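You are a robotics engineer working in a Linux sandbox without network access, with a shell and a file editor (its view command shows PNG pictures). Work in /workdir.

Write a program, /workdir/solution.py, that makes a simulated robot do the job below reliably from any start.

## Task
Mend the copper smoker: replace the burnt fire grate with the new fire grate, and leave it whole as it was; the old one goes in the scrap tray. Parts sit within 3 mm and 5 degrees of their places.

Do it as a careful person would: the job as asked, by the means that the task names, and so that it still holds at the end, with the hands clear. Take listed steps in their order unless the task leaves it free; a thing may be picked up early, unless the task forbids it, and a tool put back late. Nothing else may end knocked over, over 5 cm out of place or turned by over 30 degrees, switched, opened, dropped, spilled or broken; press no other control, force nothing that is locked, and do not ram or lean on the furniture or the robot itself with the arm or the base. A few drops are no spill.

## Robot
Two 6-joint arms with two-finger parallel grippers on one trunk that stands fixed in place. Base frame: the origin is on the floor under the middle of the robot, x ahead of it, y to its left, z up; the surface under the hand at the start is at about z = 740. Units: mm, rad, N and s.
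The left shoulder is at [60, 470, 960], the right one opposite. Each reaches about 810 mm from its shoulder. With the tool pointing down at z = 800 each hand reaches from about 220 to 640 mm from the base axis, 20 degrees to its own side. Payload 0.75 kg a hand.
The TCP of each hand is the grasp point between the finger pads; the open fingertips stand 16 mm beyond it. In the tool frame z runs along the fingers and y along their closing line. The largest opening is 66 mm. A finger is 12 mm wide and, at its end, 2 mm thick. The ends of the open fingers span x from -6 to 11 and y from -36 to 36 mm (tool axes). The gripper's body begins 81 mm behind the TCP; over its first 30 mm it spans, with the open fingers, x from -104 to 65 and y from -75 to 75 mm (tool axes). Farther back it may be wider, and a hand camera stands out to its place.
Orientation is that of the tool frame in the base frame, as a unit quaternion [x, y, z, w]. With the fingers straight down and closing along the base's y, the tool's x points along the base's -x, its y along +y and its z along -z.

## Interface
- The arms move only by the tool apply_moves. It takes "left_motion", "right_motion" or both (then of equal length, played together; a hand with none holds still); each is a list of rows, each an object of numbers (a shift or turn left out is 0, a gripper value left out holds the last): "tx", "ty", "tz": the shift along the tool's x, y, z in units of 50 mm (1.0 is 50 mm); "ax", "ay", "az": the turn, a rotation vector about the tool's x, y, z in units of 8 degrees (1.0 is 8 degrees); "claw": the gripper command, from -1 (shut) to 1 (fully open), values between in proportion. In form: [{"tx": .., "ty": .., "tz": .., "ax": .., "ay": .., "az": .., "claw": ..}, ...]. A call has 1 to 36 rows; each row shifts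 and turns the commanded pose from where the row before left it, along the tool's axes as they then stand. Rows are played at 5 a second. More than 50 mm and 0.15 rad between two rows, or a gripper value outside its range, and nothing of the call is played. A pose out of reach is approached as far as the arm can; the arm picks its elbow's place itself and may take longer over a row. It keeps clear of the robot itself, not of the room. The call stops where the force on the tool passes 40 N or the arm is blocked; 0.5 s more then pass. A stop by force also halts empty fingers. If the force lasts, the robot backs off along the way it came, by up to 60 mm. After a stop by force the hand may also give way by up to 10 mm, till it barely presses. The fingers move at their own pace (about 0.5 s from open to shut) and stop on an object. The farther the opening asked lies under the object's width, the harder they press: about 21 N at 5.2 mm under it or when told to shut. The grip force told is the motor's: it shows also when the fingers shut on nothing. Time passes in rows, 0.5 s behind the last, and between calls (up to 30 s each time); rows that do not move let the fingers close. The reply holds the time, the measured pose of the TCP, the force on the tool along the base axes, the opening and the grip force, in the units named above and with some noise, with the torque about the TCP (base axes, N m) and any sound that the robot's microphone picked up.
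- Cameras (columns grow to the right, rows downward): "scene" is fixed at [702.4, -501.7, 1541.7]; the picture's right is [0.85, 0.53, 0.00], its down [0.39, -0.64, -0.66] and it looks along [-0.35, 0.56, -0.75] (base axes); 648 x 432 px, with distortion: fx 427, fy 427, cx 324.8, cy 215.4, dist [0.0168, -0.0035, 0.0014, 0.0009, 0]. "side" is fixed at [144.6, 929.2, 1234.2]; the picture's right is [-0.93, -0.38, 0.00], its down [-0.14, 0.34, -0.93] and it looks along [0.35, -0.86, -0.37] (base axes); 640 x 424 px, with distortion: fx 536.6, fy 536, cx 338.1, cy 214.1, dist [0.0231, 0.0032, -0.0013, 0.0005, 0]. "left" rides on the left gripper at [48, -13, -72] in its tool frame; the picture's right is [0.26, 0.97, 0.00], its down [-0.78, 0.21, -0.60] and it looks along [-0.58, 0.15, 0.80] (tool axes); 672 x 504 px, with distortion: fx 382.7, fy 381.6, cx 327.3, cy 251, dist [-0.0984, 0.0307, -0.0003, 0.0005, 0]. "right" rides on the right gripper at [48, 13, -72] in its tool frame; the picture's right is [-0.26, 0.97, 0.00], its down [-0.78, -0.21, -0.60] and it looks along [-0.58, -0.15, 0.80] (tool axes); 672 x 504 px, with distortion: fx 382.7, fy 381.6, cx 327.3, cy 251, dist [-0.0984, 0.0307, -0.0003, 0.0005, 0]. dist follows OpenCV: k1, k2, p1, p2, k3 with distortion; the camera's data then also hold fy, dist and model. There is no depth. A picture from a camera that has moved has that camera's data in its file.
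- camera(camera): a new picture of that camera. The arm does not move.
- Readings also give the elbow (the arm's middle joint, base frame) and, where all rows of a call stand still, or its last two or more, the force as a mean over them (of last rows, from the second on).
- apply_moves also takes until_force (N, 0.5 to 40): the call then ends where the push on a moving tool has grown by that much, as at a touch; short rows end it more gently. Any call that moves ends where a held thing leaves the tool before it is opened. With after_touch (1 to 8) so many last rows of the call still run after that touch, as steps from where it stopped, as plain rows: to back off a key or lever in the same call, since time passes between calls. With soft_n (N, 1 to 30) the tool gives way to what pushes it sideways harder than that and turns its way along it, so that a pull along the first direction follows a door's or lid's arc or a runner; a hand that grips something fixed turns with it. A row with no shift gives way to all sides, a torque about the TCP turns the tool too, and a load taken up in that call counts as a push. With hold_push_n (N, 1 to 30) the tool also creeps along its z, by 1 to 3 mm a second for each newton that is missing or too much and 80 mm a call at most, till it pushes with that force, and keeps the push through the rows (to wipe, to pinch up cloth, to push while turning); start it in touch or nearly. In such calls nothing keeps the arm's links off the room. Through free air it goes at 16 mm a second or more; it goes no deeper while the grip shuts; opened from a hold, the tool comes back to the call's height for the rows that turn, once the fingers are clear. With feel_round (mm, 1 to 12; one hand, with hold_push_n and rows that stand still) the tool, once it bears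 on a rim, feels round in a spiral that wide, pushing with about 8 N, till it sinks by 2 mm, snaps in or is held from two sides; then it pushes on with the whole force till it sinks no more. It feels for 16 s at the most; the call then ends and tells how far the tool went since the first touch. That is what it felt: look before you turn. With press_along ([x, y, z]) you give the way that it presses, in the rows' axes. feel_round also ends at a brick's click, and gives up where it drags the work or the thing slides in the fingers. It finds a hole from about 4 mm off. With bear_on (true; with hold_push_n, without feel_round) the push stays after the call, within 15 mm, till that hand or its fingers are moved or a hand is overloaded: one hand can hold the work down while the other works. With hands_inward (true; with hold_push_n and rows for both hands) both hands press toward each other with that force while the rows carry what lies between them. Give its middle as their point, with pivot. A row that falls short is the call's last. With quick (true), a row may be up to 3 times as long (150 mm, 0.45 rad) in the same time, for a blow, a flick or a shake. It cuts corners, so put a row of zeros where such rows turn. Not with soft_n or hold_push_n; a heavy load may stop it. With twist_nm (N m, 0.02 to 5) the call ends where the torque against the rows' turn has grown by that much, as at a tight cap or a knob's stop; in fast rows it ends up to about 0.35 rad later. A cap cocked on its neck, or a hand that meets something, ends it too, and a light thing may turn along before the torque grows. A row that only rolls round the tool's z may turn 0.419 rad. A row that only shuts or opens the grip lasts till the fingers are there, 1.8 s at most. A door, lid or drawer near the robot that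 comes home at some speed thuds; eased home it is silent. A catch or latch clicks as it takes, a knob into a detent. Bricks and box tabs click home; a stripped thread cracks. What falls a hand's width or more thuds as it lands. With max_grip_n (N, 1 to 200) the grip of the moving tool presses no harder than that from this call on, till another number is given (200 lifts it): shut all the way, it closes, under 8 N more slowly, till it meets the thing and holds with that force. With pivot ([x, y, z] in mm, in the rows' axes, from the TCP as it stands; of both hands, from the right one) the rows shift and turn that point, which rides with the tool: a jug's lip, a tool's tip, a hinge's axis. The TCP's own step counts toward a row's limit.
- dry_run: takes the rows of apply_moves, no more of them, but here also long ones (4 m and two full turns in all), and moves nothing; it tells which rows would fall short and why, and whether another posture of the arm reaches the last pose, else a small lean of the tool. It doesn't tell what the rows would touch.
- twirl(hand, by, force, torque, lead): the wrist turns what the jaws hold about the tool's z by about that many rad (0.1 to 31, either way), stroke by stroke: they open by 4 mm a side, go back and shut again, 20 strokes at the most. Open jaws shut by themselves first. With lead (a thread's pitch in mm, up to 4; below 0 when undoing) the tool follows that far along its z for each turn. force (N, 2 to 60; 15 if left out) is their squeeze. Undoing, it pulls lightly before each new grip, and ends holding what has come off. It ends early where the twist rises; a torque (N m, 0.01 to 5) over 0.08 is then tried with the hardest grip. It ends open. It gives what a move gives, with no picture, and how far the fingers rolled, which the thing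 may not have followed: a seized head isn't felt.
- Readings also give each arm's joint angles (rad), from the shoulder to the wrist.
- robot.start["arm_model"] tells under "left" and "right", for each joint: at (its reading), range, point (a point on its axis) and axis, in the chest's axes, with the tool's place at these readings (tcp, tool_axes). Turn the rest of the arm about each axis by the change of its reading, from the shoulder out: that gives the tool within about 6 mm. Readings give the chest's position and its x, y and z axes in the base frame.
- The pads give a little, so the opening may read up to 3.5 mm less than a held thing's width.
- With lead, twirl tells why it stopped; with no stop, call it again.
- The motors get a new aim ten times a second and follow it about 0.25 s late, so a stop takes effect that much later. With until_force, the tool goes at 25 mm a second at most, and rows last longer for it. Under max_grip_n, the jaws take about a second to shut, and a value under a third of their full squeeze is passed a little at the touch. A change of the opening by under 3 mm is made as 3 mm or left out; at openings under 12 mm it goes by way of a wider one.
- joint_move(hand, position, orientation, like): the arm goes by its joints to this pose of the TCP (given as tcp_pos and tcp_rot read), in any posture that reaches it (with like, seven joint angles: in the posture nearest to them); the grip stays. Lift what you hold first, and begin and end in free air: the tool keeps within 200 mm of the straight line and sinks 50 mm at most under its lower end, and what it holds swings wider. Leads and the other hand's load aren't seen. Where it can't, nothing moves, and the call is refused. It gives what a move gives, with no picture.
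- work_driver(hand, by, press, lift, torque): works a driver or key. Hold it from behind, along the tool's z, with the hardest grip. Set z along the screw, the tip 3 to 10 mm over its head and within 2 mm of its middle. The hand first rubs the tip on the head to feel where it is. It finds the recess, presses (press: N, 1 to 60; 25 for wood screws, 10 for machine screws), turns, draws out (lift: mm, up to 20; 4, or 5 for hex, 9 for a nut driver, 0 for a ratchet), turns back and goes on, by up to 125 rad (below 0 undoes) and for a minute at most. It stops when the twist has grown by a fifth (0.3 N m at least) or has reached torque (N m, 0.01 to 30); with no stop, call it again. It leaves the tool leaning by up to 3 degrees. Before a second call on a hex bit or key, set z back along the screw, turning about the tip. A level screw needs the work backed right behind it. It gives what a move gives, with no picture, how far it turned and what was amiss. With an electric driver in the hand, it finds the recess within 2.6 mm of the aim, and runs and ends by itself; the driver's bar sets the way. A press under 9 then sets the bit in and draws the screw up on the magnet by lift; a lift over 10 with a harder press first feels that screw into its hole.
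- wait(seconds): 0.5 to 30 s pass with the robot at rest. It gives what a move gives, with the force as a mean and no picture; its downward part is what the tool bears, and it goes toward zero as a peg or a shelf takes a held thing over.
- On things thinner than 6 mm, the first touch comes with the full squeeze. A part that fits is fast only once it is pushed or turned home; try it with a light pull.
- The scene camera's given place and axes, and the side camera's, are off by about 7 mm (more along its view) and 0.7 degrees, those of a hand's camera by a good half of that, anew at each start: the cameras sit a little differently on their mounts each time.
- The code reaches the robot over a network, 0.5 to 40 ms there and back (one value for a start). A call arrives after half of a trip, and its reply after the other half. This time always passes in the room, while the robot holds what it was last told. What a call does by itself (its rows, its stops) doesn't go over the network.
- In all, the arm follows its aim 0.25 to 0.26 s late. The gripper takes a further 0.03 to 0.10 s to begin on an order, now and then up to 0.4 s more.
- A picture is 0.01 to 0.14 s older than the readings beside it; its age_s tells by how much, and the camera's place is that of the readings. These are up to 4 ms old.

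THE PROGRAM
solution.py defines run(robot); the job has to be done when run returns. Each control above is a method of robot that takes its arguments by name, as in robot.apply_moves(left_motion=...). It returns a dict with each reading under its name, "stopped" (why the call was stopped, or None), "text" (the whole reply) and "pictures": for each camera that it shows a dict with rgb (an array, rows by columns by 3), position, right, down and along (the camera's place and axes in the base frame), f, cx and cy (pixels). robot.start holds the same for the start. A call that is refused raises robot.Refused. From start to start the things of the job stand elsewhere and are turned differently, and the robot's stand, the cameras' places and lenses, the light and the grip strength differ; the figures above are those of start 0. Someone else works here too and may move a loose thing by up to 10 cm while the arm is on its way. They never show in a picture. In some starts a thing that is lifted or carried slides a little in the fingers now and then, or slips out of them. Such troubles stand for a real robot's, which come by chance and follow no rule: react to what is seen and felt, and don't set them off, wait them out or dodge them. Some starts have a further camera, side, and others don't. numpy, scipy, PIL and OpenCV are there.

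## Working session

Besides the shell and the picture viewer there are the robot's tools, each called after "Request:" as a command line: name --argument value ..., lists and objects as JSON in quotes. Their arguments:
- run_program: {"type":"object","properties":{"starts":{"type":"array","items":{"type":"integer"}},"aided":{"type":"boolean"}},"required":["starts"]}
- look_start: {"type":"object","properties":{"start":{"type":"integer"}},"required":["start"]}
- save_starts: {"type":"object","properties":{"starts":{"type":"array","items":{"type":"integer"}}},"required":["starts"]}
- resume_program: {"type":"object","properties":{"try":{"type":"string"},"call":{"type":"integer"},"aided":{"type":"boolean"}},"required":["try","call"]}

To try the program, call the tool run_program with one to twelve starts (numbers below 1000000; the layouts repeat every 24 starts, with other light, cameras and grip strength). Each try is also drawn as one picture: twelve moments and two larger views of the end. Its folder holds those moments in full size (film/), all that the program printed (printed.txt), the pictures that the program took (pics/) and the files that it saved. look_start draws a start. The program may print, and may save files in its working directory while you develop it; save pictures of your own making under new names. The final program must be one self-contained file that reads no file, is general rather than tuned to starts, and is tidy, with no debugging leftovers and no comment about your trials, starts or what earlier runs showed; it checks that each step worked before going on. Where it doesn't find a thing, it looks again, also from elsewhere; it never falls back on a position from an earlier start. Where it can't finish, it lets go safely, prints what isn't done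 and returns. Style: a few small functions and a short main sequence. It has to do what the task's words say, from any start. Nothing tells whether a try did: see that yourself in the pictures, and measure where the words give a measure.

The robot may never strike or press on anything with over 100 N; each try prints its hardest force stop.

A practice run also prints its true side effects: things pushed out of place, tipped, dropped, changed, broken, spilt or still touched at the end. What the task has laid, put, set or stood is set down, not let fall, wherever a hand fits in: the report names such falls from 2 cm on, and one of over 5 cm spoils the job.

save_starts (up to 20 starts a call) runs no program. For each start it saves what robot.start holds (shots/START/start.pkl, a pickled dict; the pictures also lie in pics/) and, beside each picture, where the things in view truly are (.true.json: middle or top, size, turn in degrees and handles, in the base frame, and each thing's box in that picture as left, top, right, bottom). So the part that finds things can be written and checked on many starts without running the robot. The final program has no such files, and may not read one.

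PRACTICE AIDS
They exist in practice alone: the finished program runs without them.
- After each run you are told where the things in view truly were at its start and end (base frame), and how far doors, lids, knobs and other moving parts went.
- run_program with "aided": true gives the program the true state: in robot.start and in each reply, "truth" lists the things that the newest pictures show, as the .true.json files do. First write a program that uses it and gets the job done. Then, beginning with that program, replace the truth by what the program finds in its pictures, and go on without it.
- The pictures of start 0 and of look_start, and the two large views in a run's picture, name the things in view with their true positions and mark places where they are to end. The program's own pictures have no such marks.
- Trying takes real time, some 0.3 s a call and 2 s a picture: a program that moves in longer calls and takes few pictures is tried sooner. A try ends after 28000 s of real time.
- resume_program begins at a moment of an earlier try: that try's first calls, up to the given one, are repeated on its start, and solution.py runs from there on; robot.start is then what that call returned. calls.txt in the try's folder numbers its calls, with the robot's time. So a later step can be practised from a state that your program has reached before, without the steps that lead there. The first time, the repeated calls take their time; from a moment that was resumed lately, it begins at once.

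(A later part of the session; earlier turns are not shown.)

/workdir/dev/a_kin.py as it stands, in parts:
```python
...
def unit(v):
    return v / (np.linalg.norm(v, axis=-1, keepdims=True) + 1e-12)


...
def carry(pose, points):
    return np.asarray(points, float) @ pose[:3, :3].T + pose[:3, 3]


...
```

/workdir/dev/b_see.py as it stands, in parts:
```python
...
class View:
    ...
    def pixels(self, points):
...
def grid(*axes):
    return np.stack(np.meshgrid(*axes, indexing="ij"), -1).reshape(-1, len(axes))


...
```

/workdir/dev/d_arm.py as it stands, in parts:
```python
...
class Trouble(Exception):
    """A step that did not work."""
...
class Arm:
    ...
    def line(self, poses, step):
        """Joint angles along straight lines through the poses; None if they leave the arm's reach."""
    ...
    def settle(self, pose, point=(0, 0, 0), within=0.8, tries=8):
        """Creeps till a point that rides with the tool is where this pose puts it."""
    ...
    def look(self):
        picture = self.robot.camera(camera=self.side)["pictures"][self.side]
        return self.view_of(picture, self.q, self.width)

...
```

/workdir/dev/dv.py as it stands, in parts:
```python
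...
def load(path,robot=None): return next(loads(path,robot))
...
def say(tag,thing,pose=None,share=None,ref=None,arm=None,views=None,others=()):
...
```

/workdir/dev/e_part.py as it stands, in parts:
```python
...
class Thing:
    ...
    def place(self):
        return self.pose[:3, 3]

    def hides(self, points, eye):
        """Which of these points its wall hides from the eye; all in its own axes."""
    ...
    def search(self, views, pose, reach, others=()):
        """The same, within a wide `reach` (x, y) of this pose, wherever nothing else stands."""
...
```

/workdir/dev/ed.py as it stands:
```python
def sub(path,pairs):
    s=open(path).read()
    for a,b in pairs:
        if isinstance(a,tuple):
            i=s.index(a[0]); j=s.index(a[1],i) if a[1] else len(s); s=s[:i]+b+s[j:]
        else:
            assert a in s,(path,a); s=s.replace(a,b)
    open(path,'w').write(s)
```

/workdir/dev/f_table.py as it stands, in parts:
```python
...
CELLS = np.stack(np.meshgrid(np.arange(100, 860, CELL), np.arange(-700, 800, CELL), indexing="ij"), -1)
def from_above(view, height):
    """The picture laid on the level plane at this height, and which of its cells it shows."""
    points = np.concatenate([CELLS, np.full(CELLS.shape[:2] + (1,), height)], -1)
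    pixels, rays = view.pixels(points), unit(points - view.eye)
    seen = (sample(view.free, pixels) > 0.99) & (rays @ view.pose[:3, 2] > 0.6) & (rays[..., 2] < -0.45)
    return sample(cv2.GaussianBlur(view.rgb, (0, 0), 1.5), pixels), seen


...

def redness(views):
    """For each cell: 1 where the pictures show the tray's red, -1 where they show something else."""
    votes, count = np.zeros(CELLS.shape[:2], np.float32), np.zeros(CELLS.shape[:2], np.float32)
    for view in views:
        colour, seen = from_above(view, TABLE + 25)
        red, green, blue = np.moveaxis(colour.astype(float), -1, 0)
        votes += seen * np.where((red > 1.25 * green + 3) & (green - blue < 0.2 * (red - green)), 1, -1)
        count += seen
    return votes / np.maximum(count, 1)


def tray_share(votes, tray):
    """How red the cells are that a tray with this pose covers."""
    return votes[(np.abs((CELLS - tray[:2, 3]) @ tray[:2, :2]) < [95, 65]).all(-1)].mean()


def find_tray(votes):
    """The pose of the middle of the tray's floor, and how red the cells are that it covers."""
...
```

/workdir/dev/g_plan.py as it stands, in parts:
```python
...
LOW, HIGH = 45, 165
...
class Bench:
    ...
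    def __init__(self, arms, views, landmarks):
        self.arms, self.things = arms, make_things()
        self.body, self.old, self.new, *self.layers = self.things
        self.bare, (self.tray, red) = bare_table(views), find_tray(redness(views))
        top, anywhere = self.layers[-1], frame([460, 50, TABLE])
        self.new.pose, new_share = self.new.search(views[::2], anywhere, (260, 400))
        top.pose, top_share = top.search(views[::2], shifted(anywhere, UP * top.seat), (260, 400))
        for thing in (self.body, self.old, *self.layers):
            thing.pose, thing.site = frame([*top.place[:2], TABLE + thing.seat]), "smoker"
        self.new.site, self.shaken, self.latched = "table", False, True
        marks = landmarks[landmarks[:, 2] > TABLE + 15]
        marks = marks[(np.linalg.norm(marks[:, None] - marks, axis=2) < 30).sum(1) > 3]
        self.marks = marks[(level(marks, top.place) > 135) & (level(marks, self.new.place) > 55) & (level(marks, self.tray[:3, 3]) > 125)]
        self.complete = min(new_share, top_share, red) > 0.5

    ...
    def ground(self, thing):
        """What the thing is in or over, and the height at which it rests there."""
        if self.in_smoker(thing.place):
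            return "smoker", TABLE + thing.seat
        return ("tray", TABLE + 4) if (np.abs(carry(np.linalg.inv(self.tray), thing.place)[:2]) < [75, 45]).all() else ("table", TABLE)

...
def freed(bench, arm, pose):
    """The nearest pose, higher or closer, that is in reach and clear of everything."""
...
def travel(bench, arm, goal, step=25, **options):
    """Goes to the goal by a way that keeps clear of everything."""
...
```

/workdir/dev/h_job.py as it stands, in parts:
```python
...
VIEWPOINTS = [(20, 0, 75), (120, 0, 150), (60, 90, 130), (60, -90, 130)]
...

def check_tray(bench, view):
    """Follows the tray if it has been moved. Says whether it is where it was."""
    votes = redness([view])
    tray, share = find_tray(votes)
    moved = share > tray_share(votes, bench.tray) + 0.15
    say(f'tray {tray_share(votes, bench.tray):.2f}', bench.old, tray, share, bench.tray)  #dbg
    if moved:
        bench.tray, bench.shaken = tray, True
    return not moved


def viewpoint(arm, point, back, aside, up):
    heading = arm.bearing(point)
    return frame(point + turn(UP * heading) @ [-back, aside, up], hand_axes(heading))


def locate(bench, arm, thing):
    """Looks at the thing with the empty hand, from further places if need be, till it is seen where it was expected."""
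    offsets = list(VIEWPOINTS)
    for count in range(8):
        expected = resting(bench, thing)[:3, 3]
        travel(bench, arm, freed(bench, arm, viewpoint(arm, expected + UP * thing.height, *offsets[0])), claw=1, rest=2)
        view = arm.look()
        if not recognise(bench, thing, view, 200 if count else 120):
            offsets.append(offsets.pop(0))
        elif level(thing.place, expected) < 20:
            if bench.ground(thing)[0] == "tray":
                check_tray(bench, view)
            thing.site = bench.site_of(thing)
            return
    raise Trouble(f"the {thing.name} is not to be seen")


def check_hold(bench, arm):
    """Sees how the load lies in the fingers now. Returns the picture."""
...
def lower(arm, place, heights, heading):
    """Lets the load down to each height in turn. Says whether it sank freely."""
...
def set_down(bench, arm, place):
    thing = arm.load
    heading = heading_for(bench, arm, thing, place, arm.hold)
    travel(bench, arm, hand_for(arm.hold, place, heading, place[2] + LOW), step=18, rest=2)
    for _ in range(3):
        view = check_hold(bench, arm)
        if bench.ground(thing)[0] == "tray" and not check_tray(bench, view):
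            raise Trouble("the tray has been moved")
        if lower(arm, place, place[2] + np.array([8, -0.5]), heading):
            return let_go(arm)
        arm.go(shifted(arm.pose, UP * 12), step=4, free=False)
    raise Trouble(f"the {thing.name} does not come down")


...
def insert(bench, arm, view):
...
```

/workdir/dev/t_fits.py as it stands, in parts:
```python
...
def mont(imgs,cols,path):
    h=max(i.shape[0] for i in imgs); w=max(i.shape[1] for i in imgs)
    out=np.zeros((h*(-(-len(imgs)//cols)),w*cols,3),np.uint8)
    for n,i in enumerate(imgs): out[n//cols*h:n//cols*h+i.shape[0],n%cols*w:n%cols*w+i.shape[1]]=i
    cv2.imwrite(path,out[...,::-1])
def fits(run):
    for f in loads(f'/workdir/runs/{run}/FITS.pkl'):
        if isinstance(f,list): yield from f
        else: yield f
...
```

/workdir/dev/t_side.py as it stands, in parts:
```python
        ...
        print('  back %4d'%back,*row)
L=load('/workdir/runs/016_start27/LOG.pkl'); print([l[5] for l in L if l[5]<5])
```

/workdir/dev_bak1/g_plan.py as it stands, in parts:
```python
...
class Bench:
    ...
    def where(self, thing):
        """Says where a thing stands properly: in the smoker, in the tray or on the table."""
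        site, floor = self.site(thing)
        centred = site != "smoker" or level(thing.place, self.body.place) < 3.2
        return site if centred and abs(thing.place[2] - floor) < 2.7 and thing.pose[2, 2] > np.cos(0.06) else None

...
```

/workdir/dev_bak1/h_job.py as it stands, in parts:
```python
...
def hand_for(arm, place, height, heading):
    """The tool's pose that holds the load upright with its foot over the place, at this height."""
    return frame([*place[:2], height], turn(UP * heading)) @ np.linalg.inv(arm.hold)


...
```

```bash
cd /workdir/dev; cat > /tmp/a.py <<'E'
from t_fits import *
ims=[]
for run,ln in (('029_start47',75),('029_start40',75),('029_start40',79),('029_start42',70),('029_start44',74),('029_start44',78)):
    fs=[f for f in fits(run) if f[-1]<=ln and f[-1]>ln-4]
    f=fs[-1]; b=load(f'/workdir/runs/{run}/ck52.pkl')[2][0]
    v=f[4][-1]; img=v.rgb.copy()
    c=carry(b.tray,[[95,65,21],[-95,65,21],[-95,-65,21],[95,-65,21]]); pts=np.vstack([np.linspace(a,d,40) for a,d in zip(c,np.roll(c,1,0))])
    for x,y in v.pixels(pts): cv2.circle(img,(int(x),int(y)),1,(0,255,0),-1)
    ims.append(img); print(run,f[0],v.eye.round())
mont(ims,3,'/workdir/v/tray1.png')
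E
python3 /tmp/a.py 2>&1 || PYTHONPATH=. python3 /tmp/a.py
```

```text
Traceback (most recent call last):
  File "/tmp/a.py", line 1, in <module>
    from t_fits import *
ModuleNotFoundError: No module named 't_fits'Traceback (most recent call last):
  File "/tmp/a.py", line 1, in <module>
    from t_fits import *
  File "/workdir/dev/t_fits.py", line 2, in <module>
    from h_job import *
  File "/workdir/dev/h_job.py", line 1, in <module>
    from g_plan import *
  File "/workdir/dev/g_plan.py", line 2, in <module>
    from f_table import *
  File "/workdir/dev/f_table.py", line 1, in <module>
    from e_part import *
  File "/workdir/dev/e_part.py", line 3, in <module>
    from d_arm import *
  File "/workdir/dev/d_arm.py", line 1, in <module>
    from c_cal import *
  File "/workdir/dev/c_cal.py", line 4, in <module>
    from b_see import *
  File "/workdir/dev/b_see.py", line 2, in <module>
    from a_kin import *
  File "/workdir/dev/a_kin.py", line 1, in <module>
    import cv2
ModuleNotFoundError: No module named 'cv2'
```

View /workdir/v/tray1.png

```text
The path /workdir/v/tray1.png does not exist. Please provide a valid path.
```

```bash
cd /workdir/dev; echo $PYTHONPATH; cat > /workdir/py <<'E'
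#!/bin/bash
PYTHONPATH=$PYTHONPATH:/workdir/dev exec python3 "$@"
E
chmod +x /workdir/py; /workdir/py /tmp/a.py
```

```text
029_start47 hold [ 422. -359. 1005.]
029_start40 hold [ 358. -344.  999.]
029_start40 rec [ 344. -347. 1032.]
029_start42 hold [368.  45. 976.]
029_start44 hold [ 467. -350.  997.]
029_start44 rec [ 446. -357. 1025.]
```

View /workdir/v/tray1.png

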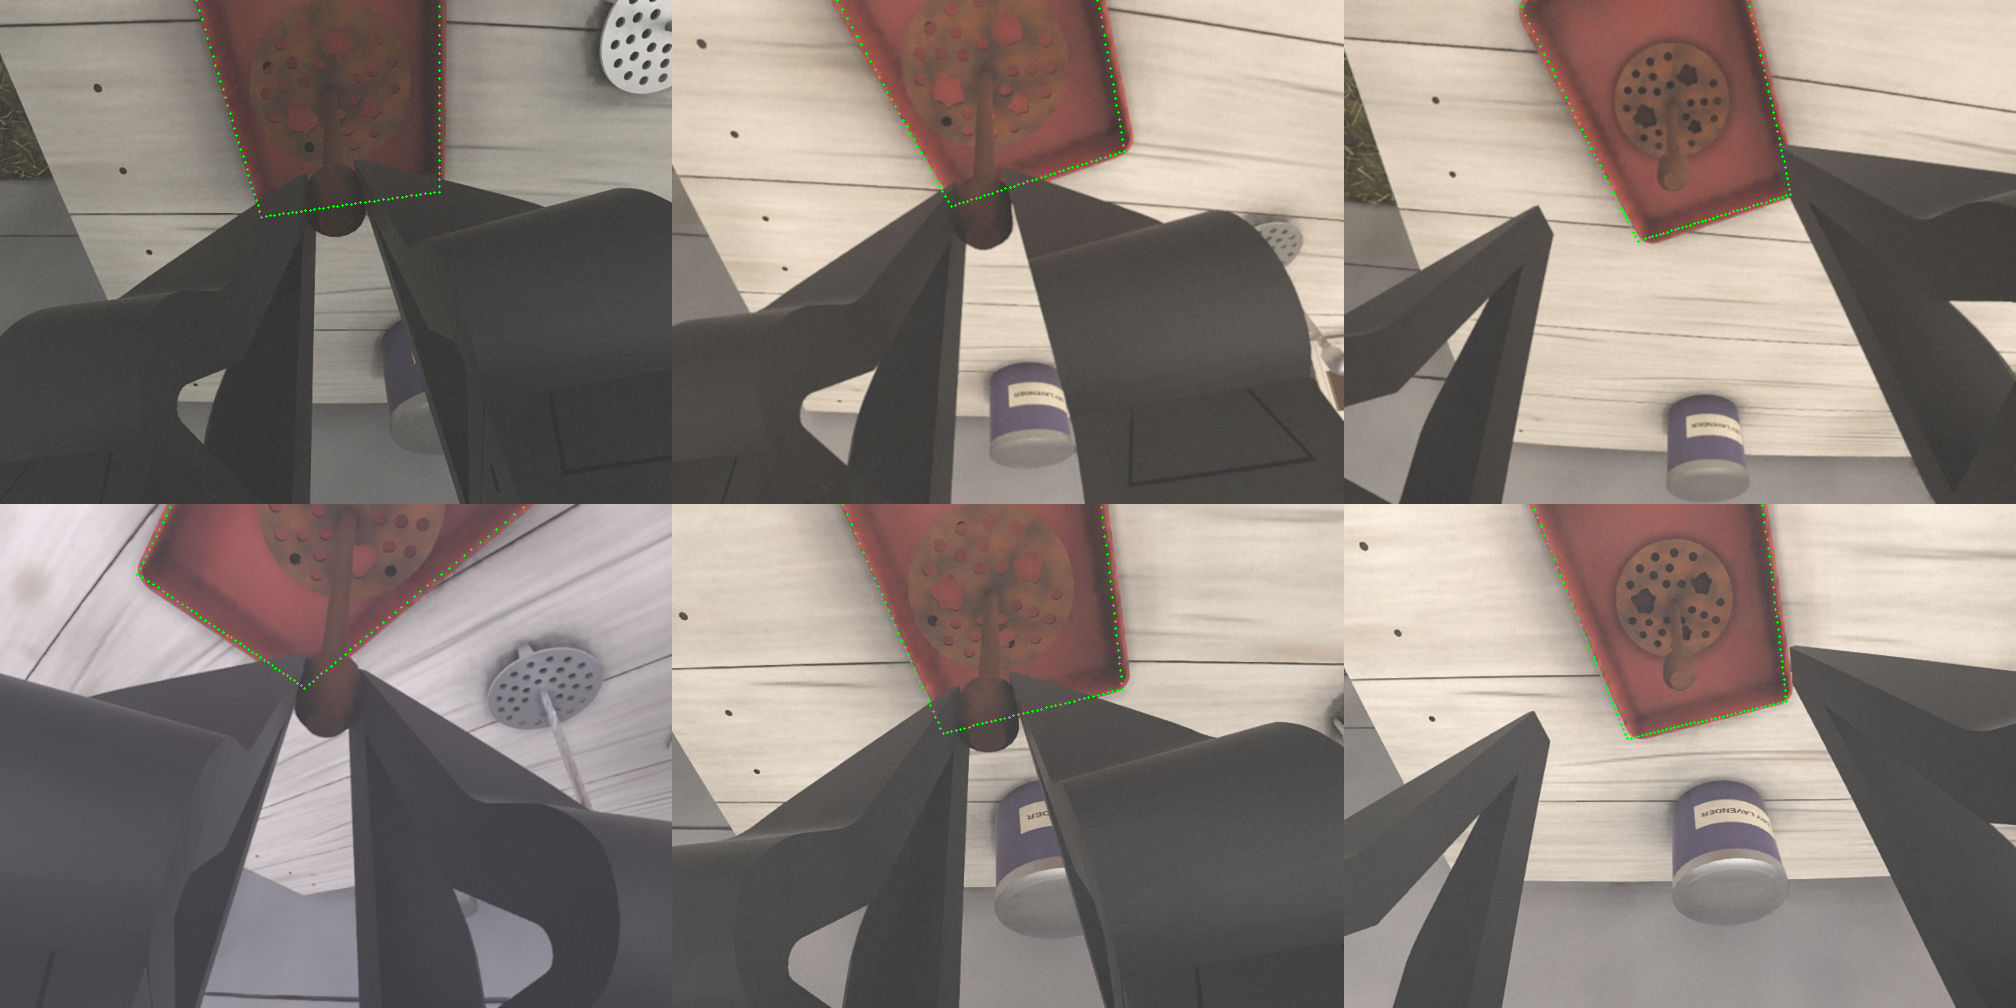

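```bash
cd /workdir/dev; cat > /tmp/e.py <<'E'
from ed import sub
sub('f_table.py',[(('def redness(views):','def tray_share'),'''def redness(view, cover=None):
    """For each cell: 1 where the picture shows the tray's red, -1 where it shows something else than that or the cover."""
    colour, seen = from_above(view, TABLE + 25)
    if cover:
        into = np.linalg.inv(cover.pose)
        seen[seen] = ~cover.hides(carry(into, np.insert(CELLS[seen], 2, TABLE + 25, axis=1)), carry(into, view.eye))
    red, green, blue = np.moveaxis(colour.astype(float), -1, 0)
    return np.float32(seen * np.where((red > 1.25 * green + 3) & (green - blue < 0.2 * (red - green)), 1, -1))


def pooled(votes):
    return np.sum(votes, axis=0) / np.maximum(np.abs(votes).sum(0), 1)


''')])
sub('g_plan.py',[('find_tray(redness(views))','find_tray(pooled([redness(view) for view in views]))')])
E
/workdir/py /tmp/e.py; cat > /tmp/a.py <<'E'
from t_fits import *
import glob,re,copy
for d in sorted(glob.glob('/workdir/runs/029*')+glob.glob('/workdir/runs/024*')):
    run=d.split('/')[-1]
    L=open(d+'/log.txt').read().split('\n'); ls=[i+1 for i,l in enumerate(L) if l.startswith('tray')][:2]
    if not ls: continue
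    b=load(f'{d}/ck52.pkl')[2][0]; F=[f for f in fits(run) if f[-1] in [l-1 for l in ls]]
    for f in F:
        v=f[4][-1]; t=copy.copy(f[1]); t.pose=f[2]
        vo=redness(v,t); print(run,f[0],t.name,'%.2f / %.2f'%(tray_share(vo,b.tray),tray_share(abs(vo),b.tray)))
E
/workdir/py /tmp/a.py
```

```text
024_start24 hold burnt grate 0.21 / 0.30
024_start24 rec burnt grate 0.33 / 0.81
024_start27 hold burnt grate 0.13 / 0.19
024_start27 rec burnt grate 0.30 / 0.78
024_start28 hold burnt grate 0.23 / 0.28
024_start28 rec burnt grate 0.40 / 0.81
024_start29 hold burnt grate 0.26 / 0.40
024_start29 rec burnt grate 0.29 / 0.88
029_start40 hold burnt grate 0.25 / 0.27
029_start40 rec burnt grate 0.41 / 0.81
029_start41 hold burnt grate 0.25 / 0.27
029_start41 rec burnt grate 0.37 / 0.83
029_start42 hold burnt grate 0.32 / 0.33
029_start42 rec burnt grate 0.54 / 0.84
029_start43 hold burnt grate 0.28 / 0.32
029_start43 rec burnt grate 0.39 / 0.83
029_start44 hold burnt grate 0.16 / 0.22
029_start44 rec burnt grate 0.35 / 0.78
029_start45 hold burnt grate 0.30 / 0.37
029_start45 rec burnt grate 0.37 / 0.84
029_start46 hold burnt grate 0.25 / 0.32
029_start46 rec burnt grate 0.28 / 0.82
029_start47 hold burnt grate 0.11 / 0.20
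029_start47 hold burnt grate 0.10 / 0.16
```

```bash
cd /workdir/dev; cat > /tmp/e.py <<'E'
from ed import sub
sub('f_table.py',[(('        into = np.linalg.inv(cover.pose)','    red, green, blue'),'''        into, points = np.linalg.inv(cover.pose), np.insert(CELLS[seen], 2, TABLE + 25, axis=1)
        seen[seen] = ~cover.hides(carry(into, points + 30 * unit(points - view.eye)), carry(into, view.eye))
''')])
sub('h_job.py',[(('def check_tray','def viewpoint'),''),
('def locate(','''def check_tray(bench, arm, view):
    """Says whether the tray is where it was. In doubt it looks from farther off, and follows the tray if that has been moved."""
    votes = [redness(view, bench.old)]
    say(f'tray {tray_share(votes[0], bench.tray):.2f} of {tray_share(abs(votes[0]), bench.tray):.2f}', bench.old)  #dbg
    if tray_share(votes[0], bench.tray) > 0.5 * tray_share(np.abs(votes[0]), bench.tray) + 0.01:
        return True
    for offset in VIEWPOINTS[1:]:
        travel(bench, arm, freed(bench, arm, viewpoint(arm, bench.tray[:3, 3] + UP * 140, *offset)), rest=2)
        votes.append(redness(arm.look(), bench.old))
    tray, share = find_tray(pooled(votes))
    say(f'TRAY {tray_share(pooled(votes), bench.tray):.2f}', bench.old, tray, share, bench.tray)  #dbg
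    if share < max(tray_share(pooled(votes), bench.tray) + 0.1, 0.3):
        return True
    bench.tray, bench.shaken = tray, True
    return False


def locate('''),
('check_tray(bench, view)','check_tray(bench, arm, view)'),
(('    travel(bench, arm, hand_for(arm.hold, place, heading, place[2] + LOW), step=18','        if lower(arm'),'''    above = hand_for(arm.hold, place, heading, place[2] + LOW)
    travel(bench, arm, above, step=18, rest=2)
    if bench.ground(thing)[0] == "tray":
        if not check_tray(bench, arm, arm.look()):
            raise Trouble("the tray has been moved")
        travel(bench, arm, above, step=18, rest=2)
    for _ in range(3):
        check_hold(bench, arm)
''')])
E
/workdir/py /tmp/e.py; /workdir/py /tmp/a.py
```

```text
024_start24 hold burnt grate 0.21 / 0.30
024_start24 rec burnt grate 0.51 / 0.63
024_start27 hold burnt grate 0.13 / 0.19
024_start27 rec burnt grate 0.48 / 0.60
024_start28 hold burnt grate 0.23 / 0.28
024_start28 rec burnt grate 0.58 / 0.63
024_start29 hold burnt grate 0.26 / 0.40
024_start29 rec burnt grate 0.47 / 0.70
029_start40 hold burnt grate 0.25 / 0.27
029_start40 rec burnt grate 0.59 / 0.63
029_start41 hold burnt grate 0.25 / 0.27
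029_start41 rec burnt grate 0.55 / 0.65
029_start42 hold burnt grate 0.32 / 0.33
029_start42 rec burnt grate 0.62 / 0.66
029_start43 hold burnt grate 0.28 / 0.32
029_start43 rec burnt grate 0.57 / 0.65
029_start44 hold burnt grate 0.16 / 0.22
029_start44 rec burnt grate 0.53 / 0.60
029_start45 hold burnt grate 0.30 / 0.37
029_start45 rec burnt grate 0.55 / 0.66
029_start46 hold burnt grate 0.25 / 0.32
029_start46 rec burnt grate 0.46 / 0.65
029_start47 hold burnt grate 0.11 / 0.20
029_start47 hold burnt grate 0.10 / 0.16
```

```bash
cd /workdir/dev; cat > /tmp/a.py <<'E'
from t_fits import *
import glob
import matplotlib; matplotlib.use('Agg')
import matplotlib.pyplot as plt
fig,ax=plt.subplots(2,6,figsize=(24,9))
for d in sorted(glob.glob('/workdir/runs/029*')):
    LOG=load(d+'/LOG.pkl'); prev={}
    X=[]
    for side,q0,aims,q,F,w,band,T in LOG:
        if side in prev and len(aims)==2 and side=='left':
            pa=prev[side]
            da=aims[-1]-pa; mid=band.mean(0); hw=(band[1]-band[0])/2
            X.append([np.degrees(aims[-1]-q0-mid),np.degrees(q-q0),np.degrees(da),np.degrees(hw),np.degrees(aims[-1]-q-mid)])
        prev[side]=aims[-1]
    X=np.array(X)
    for j in range(6):
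        ex=X[:,0,j]-np.sign(X[:,0,j])*X[:,3,j]; s=np.sign(X[:,0,j])
        ax[0,j].plot(ex*s,X[:,1,j]*s,'.'); ax[0,j].set_xlim(-.5,.8); ax[0,j].set_ylim(-.3,.9); ax[0,j].grid(True); ax[0,j].set_title(f'joint {j} move vs excess lag')
        ax[1,j].plot(X[:,2,j],X[:,1,j],'.'); ax[1,j].grid(True); ax[1,j].set_xlim(-1,1); ax[1,j].set_ylim(-.9,.9)
    print(d[-7:],X[:,3].mean(0))
plt.tight_layout(); plt.savefig('/workdir/v/settle.png',dpi=80)
E
/workdir/py /tmp/a.py
```

```text
Traceback (most recent call last):
  File "/tmp/a.py", line 3, in <module>
    import matplotlib; matplotlib.use('Agg')
    ^^^^^^^^^^^^^^^^^
ModuleNotFoundError: No module named 'matplotlib'
```

View /workdir/v/settle.png

```text
The path /workdir/v/settle.png does not exist. Please provide a valid path.
```

```bash
cd /workdir/dev; cat > plot.py <<'E'
import cv2, numpy as np
COL=[(200,0,0),(0,140,0),(0,0,220),(200,120,0),(150,0,150),(0,150,150),(90,90,90),(250,100,150)]
def scatter(series,xl,yl,title='',size=330,step=None,lines=False):
    im=np.full((size,size,3),255,np.uint8)
    f=lambda x,y:(int((x-xl[0])/(xl[1]-xl[0])*size),int(size-(y-yl[0])/(yl[1]-yl[0])*size))
    sx,sy=step or ((xl[1]-xl[0])/10,(yl[1]-yl[0])/10)
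    for x in np.arange(np.ceil(xl[0]/sx),xl[1]/sx)*sx: cv2.line(im,f(x,yl[0]),f(x,yl[1]),(0,0,0) if abs(x)<1e-9 else (225,225,225))
    for y in np.arange(np.ceil(yl[0]/sy),yl[1]/sy)*sy: cv2.line(im,f(xl[0],y),f(xl[1],y),(0,0,0) if abs(y)<1e-9 else (225,225,225))
    for k,(xs,ys) in enumerate(series):
        P=[f(x,y) for x,y in zip(xs,ys)]
        for p in P: cv2.circle(im,p,2,COL[k%8],-1)
        if lines:
            for a,b in zip(P,P[1:]): cv2.line(im,a,b,COL[k%8])
    cv2.putText(im,title,(4,14),0,.45,(0,0,0),1); cv2.rectangle(im,(0,0),(size-1,size-1),(0,0,0))
    return im
E
cat > /tmp/a.py <<'E'
from t_fits import *
from plot import *
import glob
XS=[]
for d in sorted(glob.glob('/workdir/runs/029*')):
    LOG=load(d+'/LOG.pkl'); prev={}
    X=[]
    for side,q0,aims,q,F,w,band,T in LOG:
        if side in prev and len(aims)==2 and side=='left':
            pa=prev[side]
            da=aims[-1]-pa; mid=band.mean(0); hw=(band[1]-band[0])/2
            X.append([np.degrees(aims[-1]-q0-mid),np.degrees(q-q0),np.degrees(da),np.degrees(hw),np.degrees(aims[-1]-q-mid)])
        prev[side]=aims[-1]
    X=np.array(X); XS.append(X)
    print(d[-7:],len(X),X[:,3].mean(0))
A=[scatter([((abs(X[:,0,j])-X[:,3,j]),X[:,1,j]*np.sign(X[:,0,j])) for X in XS],(-.5,.7),(-.3,.9),f'j{j} move vs excess',step=(.1,.1)) for j in range(6)]
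B=[scatter([(X[:,2,j],X[:,1,j]) for X in XS],(-1,1),(-1,1),f'j{j} move vs aim change',step=(.1,.1)) for j in range(6)]
mont(A+B,6,'/workdir/v/settle.png')
E
/workdir/py /tmp/a.py
```

```text
start40 70 [0.16 0.95 0.43 0.08 0.29 0.1 ]
start41 87 [0.2  0.88 0.37 0.1  0.17 0.21]
start42 98 [0.11 0.9  0.5  0.23 0.18 0.14]
start43 68 [0.1  1.   0.42 0.13 0.25 0.2 ]
start44 78 [0.11 1.07 0.45 0.15 0.17 0.14]
start45 77 [0.08 1.08 0.39 0.1  0.23 0.08]
start46 51 [0.15 0.81 0.46 0.1  0.23 0.31]
start47 27 [0.12 0.67 0.31 0.11 0.21 0.2 ]
```

View /workdir/v/settle.png

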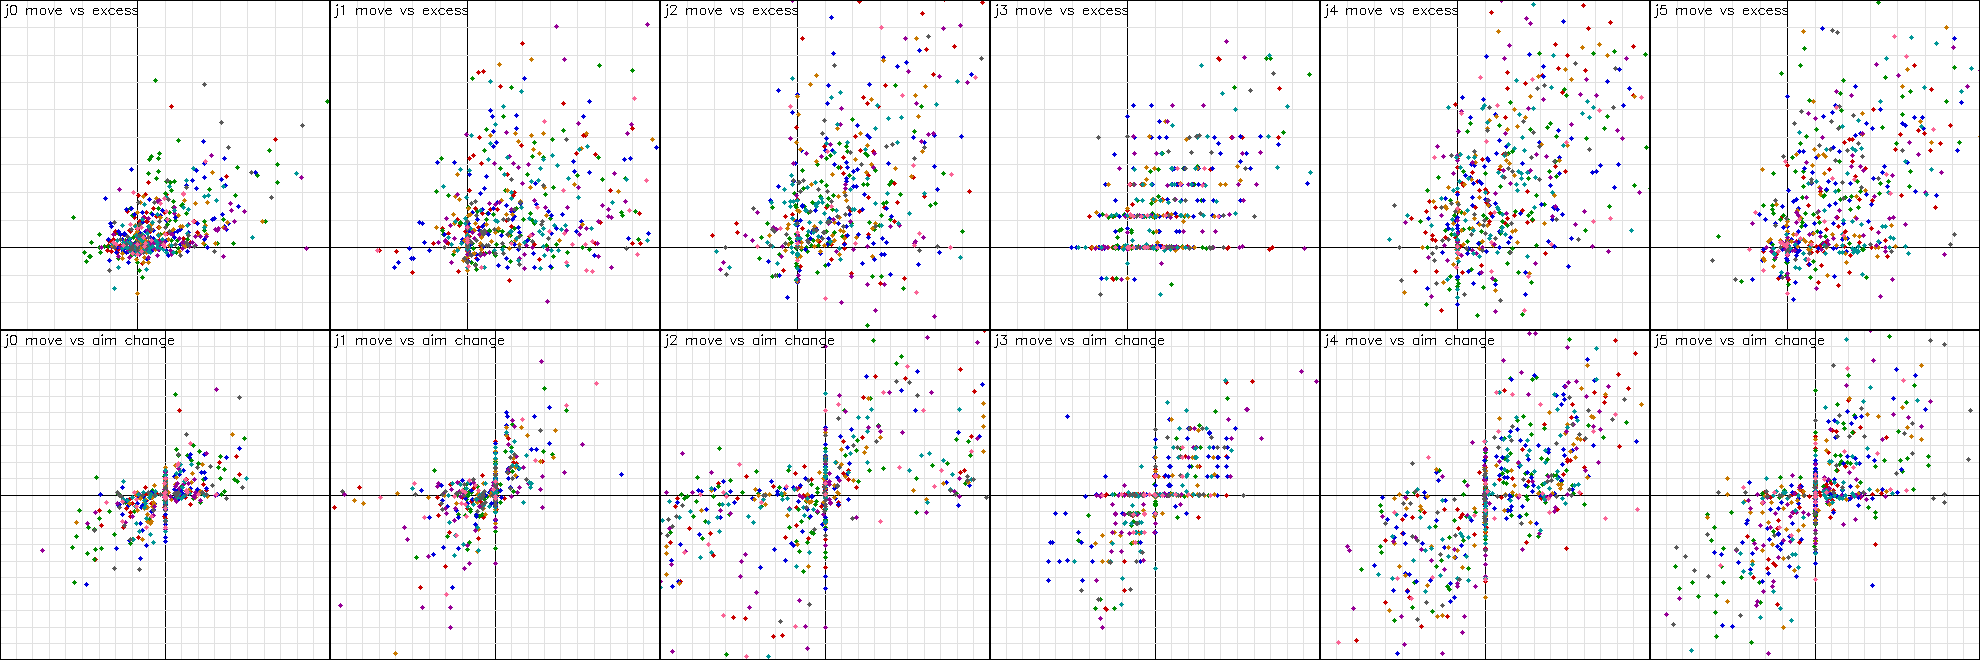

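```bash
cd /workdir; for r in 40 41 45 46; do awk '/^gate[0-9]* smo/{c++} c==1' runs/029_start$r/log.txt | sed -n '1,9p' | cut -c1-110; echo; done; cat > /tmp/a.py <<'E'
import glob,re,numpy as np
from collections import defaultdict
D=defaultdict(list)
for d in sorted(glob.glob('/workdir/runs/029*')+glob.glob('/workdir/runs/024*')):
    k=None
    for l in open(d+'/log.txt'):
        if l.startswith('gate'): k=0
        elif l.startswith('low') and k is not None:
            dd=[float(x) for x in re.search(r'd\((.*?)\)',l)[1].split()]; D[l[4:7],k].append(dd); k+=1
        else: k=None
for key,v in sorted(D.items()):
    v=np.array(v); lat=np.hypot(v[:,0],v[:,1]); print(key,len(v),'lat',np.percentile(lat,[50,80,100]).round(1),'z',np.percentile(v[:,2],[0,50,100]).round(1))
E
python3 /tmp/a.py
```

```text
gate0 smo @421.0 125.7 740.0 d(0.0 0.0 0.0) t(0.0 0.0) 0.00
low new @421.3 125.1 859.9 d(0.3 -0.6 -1.1) t(0.0 0.1) 12.80 F(8.2 -10.0 1.7) n239 
low new @420.7 125.9 855.6 d(-0.3 0.2 -0.4) t(0.1 0.0) 12.80 F(6.2 -5.7 -0.5) n240 
low new @421.2 125.2 843.1 d(0.3 -0.5 -0.4) t(-0.1 0.1) 12.80 F(2.4 -1.9 3.4) n242 
low new @422.5 122.3 840.8 d(1.5 -3.4 2.3) t(-0.3 0.4) 12.80 F(3.1 -4.7 8.8) n243 
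low new @422.1 124.5 749.0 d(1.2 -1.1 0.0) t(-0.1 0.3) 12.80 F(1.8 -0.8 3.2) n244 
low new @421.9 124.6 743.4 d(1.0 -1.1 -0.1) t(0.0 0.2) 12.80 F(1.0 -1.0 4.1) n245 
rec smo @419.5 131.1 740.0 d(-1.5 5.4 -0.0) t(0.0 -0.0) 0.53
 + new @418.7 133.0 744.3 d(-1.8 3.0 0.9) t(0.0 -0.0) 0.80

gate25 smo @344.3 150.3 740.0 d(1.2 1.0 0.0) t(0.0 0.0) 0.63
low new @344.1 147.4 861.8 d(0.9 -1.8 0.8) t(-0.1 0.3) 12.90 F(7.2 -6.4 2.6) n226 
low new @343.3 148.0 856.2 d(0.2 -1.2 0.2) t(-0.1 0.3) 12.90 F(3.6 -4.1 2.3) n227 
low new @344.0 150.0 844.4 d(0.9 0.7 0.9) t(-0.2 0.0) 12.90 F(-0.6 -1.2 3.1) n237 
low new @343.6 149.3 839.1 d(0.5 -0.0 0.6) t(-0.2 0.0) 12.90 F(1.0 -1.2 3.3) n238 
low new @344.0 149.6 751.2 d(0.9 0.4 2.2) t(0.1 0.1) 12.90 F(0.9 -1.7 2.7) n239 
low new @344.3 148.7 745.3 d(1.2 -0.6 1.8) t(-0.0 0.0) 12.90 F(1.3 -1.3 3.5) n240 
rec smo @344.4 150.3 740.0 d(1.3 1.1 -0.0) t(-0.0 0.0) 0.62
 + new @343.2 149.8 743.8 d(-1.1 1.1 -1.5) t(0.0 0.0) 0.68

gate0 smo @417.6 223.5 740.0 d(0.0 0.0 -0.0) t(0.0 0.0) 0.00
low new @417.7 224.5 861.0 d(0.1 1.0 0.0) t(0.1 -0.2) 12.50 F(-0.5 -0.4 3.6) n216 
low new @416.9 223.6 855.5 d(-0.7 0.1 -0.5) t(0.2 -0.1) 12.50 F(1.3 -0.3 3.9) n217 
low new @417.3 223.1 844.0 d(-0.3 -0.4 0.5) t(0.1 0.1) 12.50 F(4.6 -3.8 3.7) n227 
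low new @419.5 220.9 842.2 d(1.8 -2.6 3.7) t(-0.6 0.4) 12.50 F(-1.6 0.4 8.4) n228 
low new @418.9 223.3 749.5 d(1.3 -0.2 0.5) t(-0.1 0.1) 12.50 F(1.9 -0.6 3.7) n229 
low new @420.6 222.7 746.9 d(2.9 -0.8 3.4) t(-0.4 0.3) 12.50 F(0.7 -0.5 10.7) n230 
rec smo @415.8 230.3 740.0 d(-1.9 6.8 -0.0) t(0.0 0.0) 0.05
WIDE smo @407.0 235.0 740.0 d(-10.6 11.5 -0.0) t(0.0 -0.0) 0.95

gate14 smo @306.7 154.2 740.0 d(0.4 0.3 0.0) t(0.0 0.0) 0.40
low new @306.8 153.7 861.0 d(0.5 -0.3 -0.0) t(-0.1 0.1) 12.50 F(2.8 -3.5 -1.1) n234 
low new @307.3 153.2 854.9 d(0.9 -0.7 -1.1) t(-0.2 0.1) 12.50 F(1.4 -2.3 4.6) n235 
low new @306.1 154.0 842.3 d(-0.2 -0.0 -1.2) t(0.2 0.2) 12.50 F(1.0 -3.3 4.4) n237 
low new @306.2 153.7 838.1 d(-0.2 -0.2 -0.4) t(0.1 0.3) 12.50 F(0.2 -1.5 4.6) n238 
low new @305.4 153.6 748.3 d(-0.9 -0.3 -0.7) t(0.0 0.3) 12.50 F(2.5 -2.8 3.8) n239 
low new @306.0 153.0 744.5 d(-0.3 -0.9 1.0) t(0.0 0.3) 12.50 F(1.2 -1.9 8.8) n240 
rec smo @307.0 154.5 739.9 d(0.6 0.5 -0.0) t(0.0 -0.0) 1.00
 + new @306.8 152.7 744.1 d(0.8 -0.3 -0.4) t(0.0 0.0) 0.75

('fue', 0) 10 lat [0.9 1.3 1.6] z [-3.8 -0.3  1.8]
('fue', 1) 10 lat [0.7 1.4 1.7] z [-4.1  0.   1.9]
('fue', 2) 10 lat [1.4 2.  2.3] z [-3.3 -0.6  1. ]
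('fue', 3) 10 lat [1.7 2.1 3. ] z [-1.2  1.2  2.2]
('fun', 0) 10 lat [0.9 1.3 1.7] z [-3.8  0.4  2. ]
('fun', 1) 10 lat [0.8 1.  1.2] z [-3.8 -1.2  1.8]
('fun', 2) 10 lat [0.7 1.7 2.1] z [-0.8  0.1  1.7]
('fun', 3) 10 lat [0.9 1.2 1.8] z [-5.8 -0.1  1.9]
('lin', 0) 10 lat [0.9 1.4 1.9] z [-4.7 -0.4  3. ]
('lin', 1) 10 lat [0.8 1.3 2.1] z [-5.7 -0.4  1.4]
('lin', 2) 10 lat [1.1 1.5 2.3] z [-2.5 -0.5  1. ]
('lin', 3) 10 lat [0.8 1.  2.4] z [-3.9 -0.7  1.2]
('lin', 4) 10 lat [1.2 2.1 2.6] z [-2.8 -0.5  0.5]
('lin', 5) 10 lat [1.4 2.7 3.2] z [0.2 0.8 2. ]
('new', 0) 11 lat [0.8 1.1 2. ] z [-2.   0.   1.5]
('new', 1) 11 lat [0.6 1.2 1.6] z [-2.4 -0.2  2.3]
('new', 2) 11 lat [0.6 1.6 1.9] z [-1.9  0.5  2.8]
('new', 3) 11 lat [1.1 3.2 3.7] z [-1.7  1.   4.3]
('new', 4) 10 lat [1.2 1.9 3.6] z [-1.2 -0.1  3.9]
('new', 5) 10 lat [1.7 3.  3.2] z [-0.1  1.8  3.4]
('spa', 0) 10 lat [0.8 1.6 2. ] z [-2.  -0.5  2.8]
('spa', 1) 10 lat [0.7 1.  1.7] z [-2.7 -0.5  1.1]
('spa', 2) 10 lat [0.8 1.3 1.5] z [-1.8 -0.8  1. ]
('spa', 3) 10 lat [0.8 1.5 1.7] z [-0.5  0.6  1.5]
```

```bash
cd /workdir; cat > /tmp/a.py <<'E'
import glob,re,numpy as np
for d in sorted(glob.glob('/workdir/runs/029*')+glob.glob('/workdir/runs/024*')):
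    out=[]
    for l in open(d+'/log.txt'):
        m=re.search(r'TRUTH smoker (\w+).* true (\S+) (\S+) (\S+) t(\S+) body (\S+) (\S+) (\S+) t(\S+)',l)
        if m:
            v=[float(x) for x in m.groups()[1:]]; out.append(f'{m[1]} {np.hypot(v[0]-v[4],v[1]-v[5]):.1f} z{v[2]:.0f} t{v[3]:.0f}')
    print(d[-11:],' | '.join(out))
E
python3 /tmp/a.py; tail -12 runs/029_start45/printed.txt; grep TRUTH runs/029_start45/log.txt | tail -2
```

```text
024_start24 new 1.7 z744 t0 | lin 1.2 z764 t0 | fue 1.3 z764 t0 | spa 2.3 z884 t0 | fun 0.2 z848 t0
024_start27 new 1.7 z744 t0 | lin 1.2 z764 t0 | fue 2.2 z764 t0 | spa 0.5 z884 t0 | fun 0.5 z848 t0
024_start28 
024_start29 new 1.0 z744 t0 | lin 1.2 z764 t0 | fue 2.7 z764 t0 | spa 1.2 z884 t0 | fun 0.8 z848 t0
024_start30 
024_start31 
029_start40 new 1.1 z744 t0 | lin 0.4 z764 t0 | fue 1.7 z764 t0 | spa 1.9 z884 t0 | fun 1.1 z848 t0
029_start41 new 1.1 z744 t0 | lin 1.1 z764 t0 | fue 1.8 z764 t0 | spa 1.1 z884 t0 | fun 1.0 z848 t0
029_start42 new 1.3 z744 t0 | lin 0.3 z764 t0 | fue 3.2 z764 t0 | spa 2.5 z884 t0 | fun 0.3 z848 t0
029_start43 new 1.6 z744 t0 | lin 2.4 z764 t0 | fue 2.0 z764 t0 | spa 1.6 z884 t0 | fun 0.3 z848 t0
029_start44 new 1.1 z744 t0 | lin 1.5 z764 t0 | fue 2.9 z764 t0 | spa 1.1 z884 t0 | fun 0.1 z848 t0
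029_start45 new 0.5 z744 t0 | lin 0.9 z764 t0 | fue 2.3 z764 t0 | spa 0.9 z884 t0 | fun 0.5 z848 t0
029_start46 new 1.9 z744 t0 | lin 1.4 z764 t0 | fue 2.4 z764 t0 | spa 1.4 z884 t0 | fun 0.5 z848 t0
029_start47 
left to do: None
TRUTH smoker spa F(9.7 -7.1 0.3) n339  true 407.0 235.0 884.0 t0 body 406.5 235.8 740.0 t0 me 406.8 234.8 885.0
TRUTH smoker fun F(3.2 -2.5 -3.3) n381 snap true 407.0 236.0 848.0 t0 body 406.5 235.8 740.0 t0 me 407.3 234.7 847.9
```

```bash
cd /workdir; for r in 029_start42 029_start44 024_start29 029_start46 029_start45; do awk '/^TRUTH smoker lin/{c=1} /^TRUTH smoker fue/{print; c=0} c' runs/$r/log.txt | tail -11 | sed 's/ n[0-9]* //' | cut -c1-130; echo; done
```

```text
hold fue @377.5 120.9 906.3 d(0.5 0.2 -0.1) t(-0.7 0.2) 0.81 F(-9.4 11.9 -7.3)
rec smo @410.2 231.8 740.0 d(-0.9 -0.4 -0.0) t(0.0 0.0) 0.95
hold fue @408.3 231.8 897.6 d(-0.6 -0.8 0.1) t(0.5 0.2) 0.75 F(8.3 -6.1 2.5)
gate36 smo @411.0 231.9 740.0 d(0.8 0.1 -0.0) t(0.0 -0.0) 0.92
low fue @409.2 232.0 885.1 d(-1.0 0.2 0.1) t(0.1 -0.1) 54.00 F(4.4 -2.7 4.4)
low fue @410.3 231.3 881.7 d(0.0 -0.5 1.7) t(-0.1 0.0) 54.00 F(1.1 -1.0 4.9)
low fue @411.3 230.2 770.0 d(1.1 -1.6 1.0) t(-0.0 0.1) 54.00 F(1.7 -1.8 4.4)
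low fue @413.1 231.0 765.7 d(2.9 -0.8 2.2) t(-0.2 -0.1) 54.00 F(3.2 -2.9 7.9)
rec fue @412.6 232.0 766.7 d(-0.5 1.0 1.0) t(0.0 -0.0) 0.85
 + smo @411.1 232.0 740.0 d(0.9 0.2 0.0) t(0.0 -0.0) 0.94
TRUTH smoker fue F(10.3 -7.3 0.8) true 411.0 234.0 764.0 t0 body 407.9 234.7 740.0 t0 me 412.6 232.0 766.7

hold fue @338.7 29.4 901.3 d(-0.2 -0.3 -0.1) t(0.4 -0.1) 0.81 F(-10.1 18.4 -8.0)
rec smo @415.7 99.4 740.0 d(0.9 -0.8 0.0) t(0.0 -0.0) 0.76
hold fue @415.6 102.0 892.9 d(0.2 0.6 0.0) t(0.4 -0.6) 0.78 F(14.8 -16.7 5.9)
gate58 smo @415.7 99.9 740.0 d(0.0 0.5 -0.0) t(0.0 -0.0) 0.83
low fue @415.3 100.1 883.6 d(-0.4 0.8 -1.4) t(0.2 0.0) 54.40 F(8.7 -8.1 4.2)
low fue @415.4 100.1 878.7 d(-0.3 0.7 -1.3) t(0.1 0.0) 54.40 F(9.9 -10.2 2.9)
low fue @415.7 99.0 766.0 d(-0.0 -0.4 -3.0) t(0.3 -0.4) 54.40 F(2.5 -1.8 3.5)
low fue @415.6 98.1 764.2 d(-0.1 -1.3 0.7) t(0.0 0.2) 54.40 F(12.4 -14.2 -0.3)
rec fue @416.2 98.1 762.9 d(0.7 0.1 -1.2) t(0.0 -0.0) 0.87
 + smo @415.0 100.2 740.0 d(-0.6 0.8 -0.0) t(-0.0 0.0) 0.88
TRUTH smoker fue F(11.8 -11.4 1.6) true 414.0 103.0 764.0 t0 body 412.0 105.1 740.0 t0 me 416.2 98.1 762.9

hold fue @210.7 93.6 902.3 d(0.4 -0.2 -0.1) t(0.2 -0.3) 0.75 F(-3.0 11.5 -6.1)
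rec smo @316.3 147.5 740.0 d(-0.3 -0.6 -0.0) t(0.0 -0.0) 0.98
hold fue @313.0 150.3 896.1 d(-0.6 0.5 0.2) t(0.6 -0.6) 0.72 F(-1.2 0.3 2.2)
gate44 smo @316.6 147.9 740.0 d(0.3 0.4 0.0) t(0.0 -0.0) 0.91
low fue @315.3 146.9 883.2 d(-1.1 -0.6 -1.8) t(0.0 0.2) 54.60 F(4.4 -5.7 3.2)
low fue @316.1 147.4 880.4 d(-0.2 -0.1 0.4) t(-0.0 0.1) 54.60 F(0.6 -2.3 4.3)
low fue @314.9 146.9 770.0 d(-1.5 -0.6 1.0) t(-0.1 -0.1) 54.60 F(1.8 -2.2 4.7)
low fue @316.9 146.1 764.8 d(0.5 -1.4 1.3) t(-0.4 0.4) 54.60 F(3.5 -4.8 8.2)
rec fue @317.7 146.5 765.3 d(0.8 0.4 0.5) t(-0.0 0.0) 0.82
 + smo @316.6 148.1 740.0 d(0.3 0.6 0.0) t(0.0 -0.0) 0.98
TRUTH smoker fue F(3.2 -4.1 -3.6) true 319.0 149.0 764.0 t0 body 317.2 151.0 740.0 t0 me 317.7 146.5 765.3

hold fue @202.7 98.9 905.7 d(0.2 -0.3 -0.1) t(0.1 0.1) 0.84 F(-3.8 11.4 -6.8)
rec smo @306.8 154.1 740.0 d(-0.0 -0.3 -0.0) t(0.0 0.0) 0.86
hold fue @306.9 154.7 898.7 d(-0.1 0.3 0.1) t(0.1 -0.1) 0.82 F(-7.3 7.0 -4.4)
gate60 smo @307.2 154.0 740.0 d(0.5 -0.1 -0.0) t(0.0 -0.0) 1.00
low fue @306.4 153.6 885.7 d(-0.4 -0.5 0.7) t(0.1 0.3) 53.80 F(2.4 -3.1 -0.7)
low fue @305.9 152.6 880.0 d(-0.9 -1.5 -0.0) t(0.1 0.4) 53.80 F(2.6 -1.4 4.7)
low fue @306.0 151.9 769.2 d(-0.8 -2.2 0.2) t(0.1 0.2) 53.80 F(1.3 -3.1 4.8)
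low fue @306.8 152.3 764.5 d(0.0 -1.8 1.0) t(0.0 0.3) 53.80 F(2.3 -2.9 7.4)
rec fue @306.8 152.5 765.9 d(0.0 0.2 1.3) t(-0.0 -0.0) 0.90
 + smo @306.9 154.4 740.0 d(0.2 0.2 0.0) t(0.0 -0.0) 1.00
TRUTH smoker fue F(1.5 -1.4 -5.6) true 309.0 151.0 764.0 t0 body 309.3 153.4 740.0 t0 me 306.8 152.5 765.9

hold fue @368.8 127.8 900.4 d(0.2 -0.5 -0.1) t(0.5 -0.1) 0.75 F(-8.3 10.1 -5.8)
rec smo @406.5 234.3 740.0 d(-0.6 -0.6 -0.0) t(0.0 0.0) 0.90
hold fue @405.6 235.2 897.6 d(-1.0 0.5 0.3) t(0.7 -0.6) 0.74 F(10.4 -8.3 2.9)
gate41 smo @407.3 234.7 740.0 d(0.8 0.4 -0.0) t(0.0 -0.0) 0.86
low fue @406.7 234.7 884.7 d(0.2 0.4 -0.3) t(-0.2 -0.0) 53.00 F(0.8 1.1 1.8)
low fue @405.9 234.6 877.6 d(-0.6 0.3 -2.4) t(0.2 -0.1) 53.00 F(1.3 -0.4 4.1)
low fue @406.6 234.1 766.7 d(0.1 -0.2 -2.3) t(0.3 -0.1) 53.00 F(0.3 -1.3 4.3)
low fue @407.9 233.2 765.2 d(1.4 -1.1 1.7) t(-0.1 0.2) 53.00 F(3.7 -1.8 2.6)
rec fue @407.8 233.8 765.4 d(-0.0 0.6 0.2) t(0.0 -0.0) 0.84
 + smo @407.1 235.0 740.0 d(0.5 0.7 0.0) t(0.0 -0.0) 0.97
TRUTH smoker fue F(9.2 -5.8 -1.3) true 408.0 234.0 764.0 t0 body 406.5 235.8 740.0 t0 me 407.8 233.8 765.4
```

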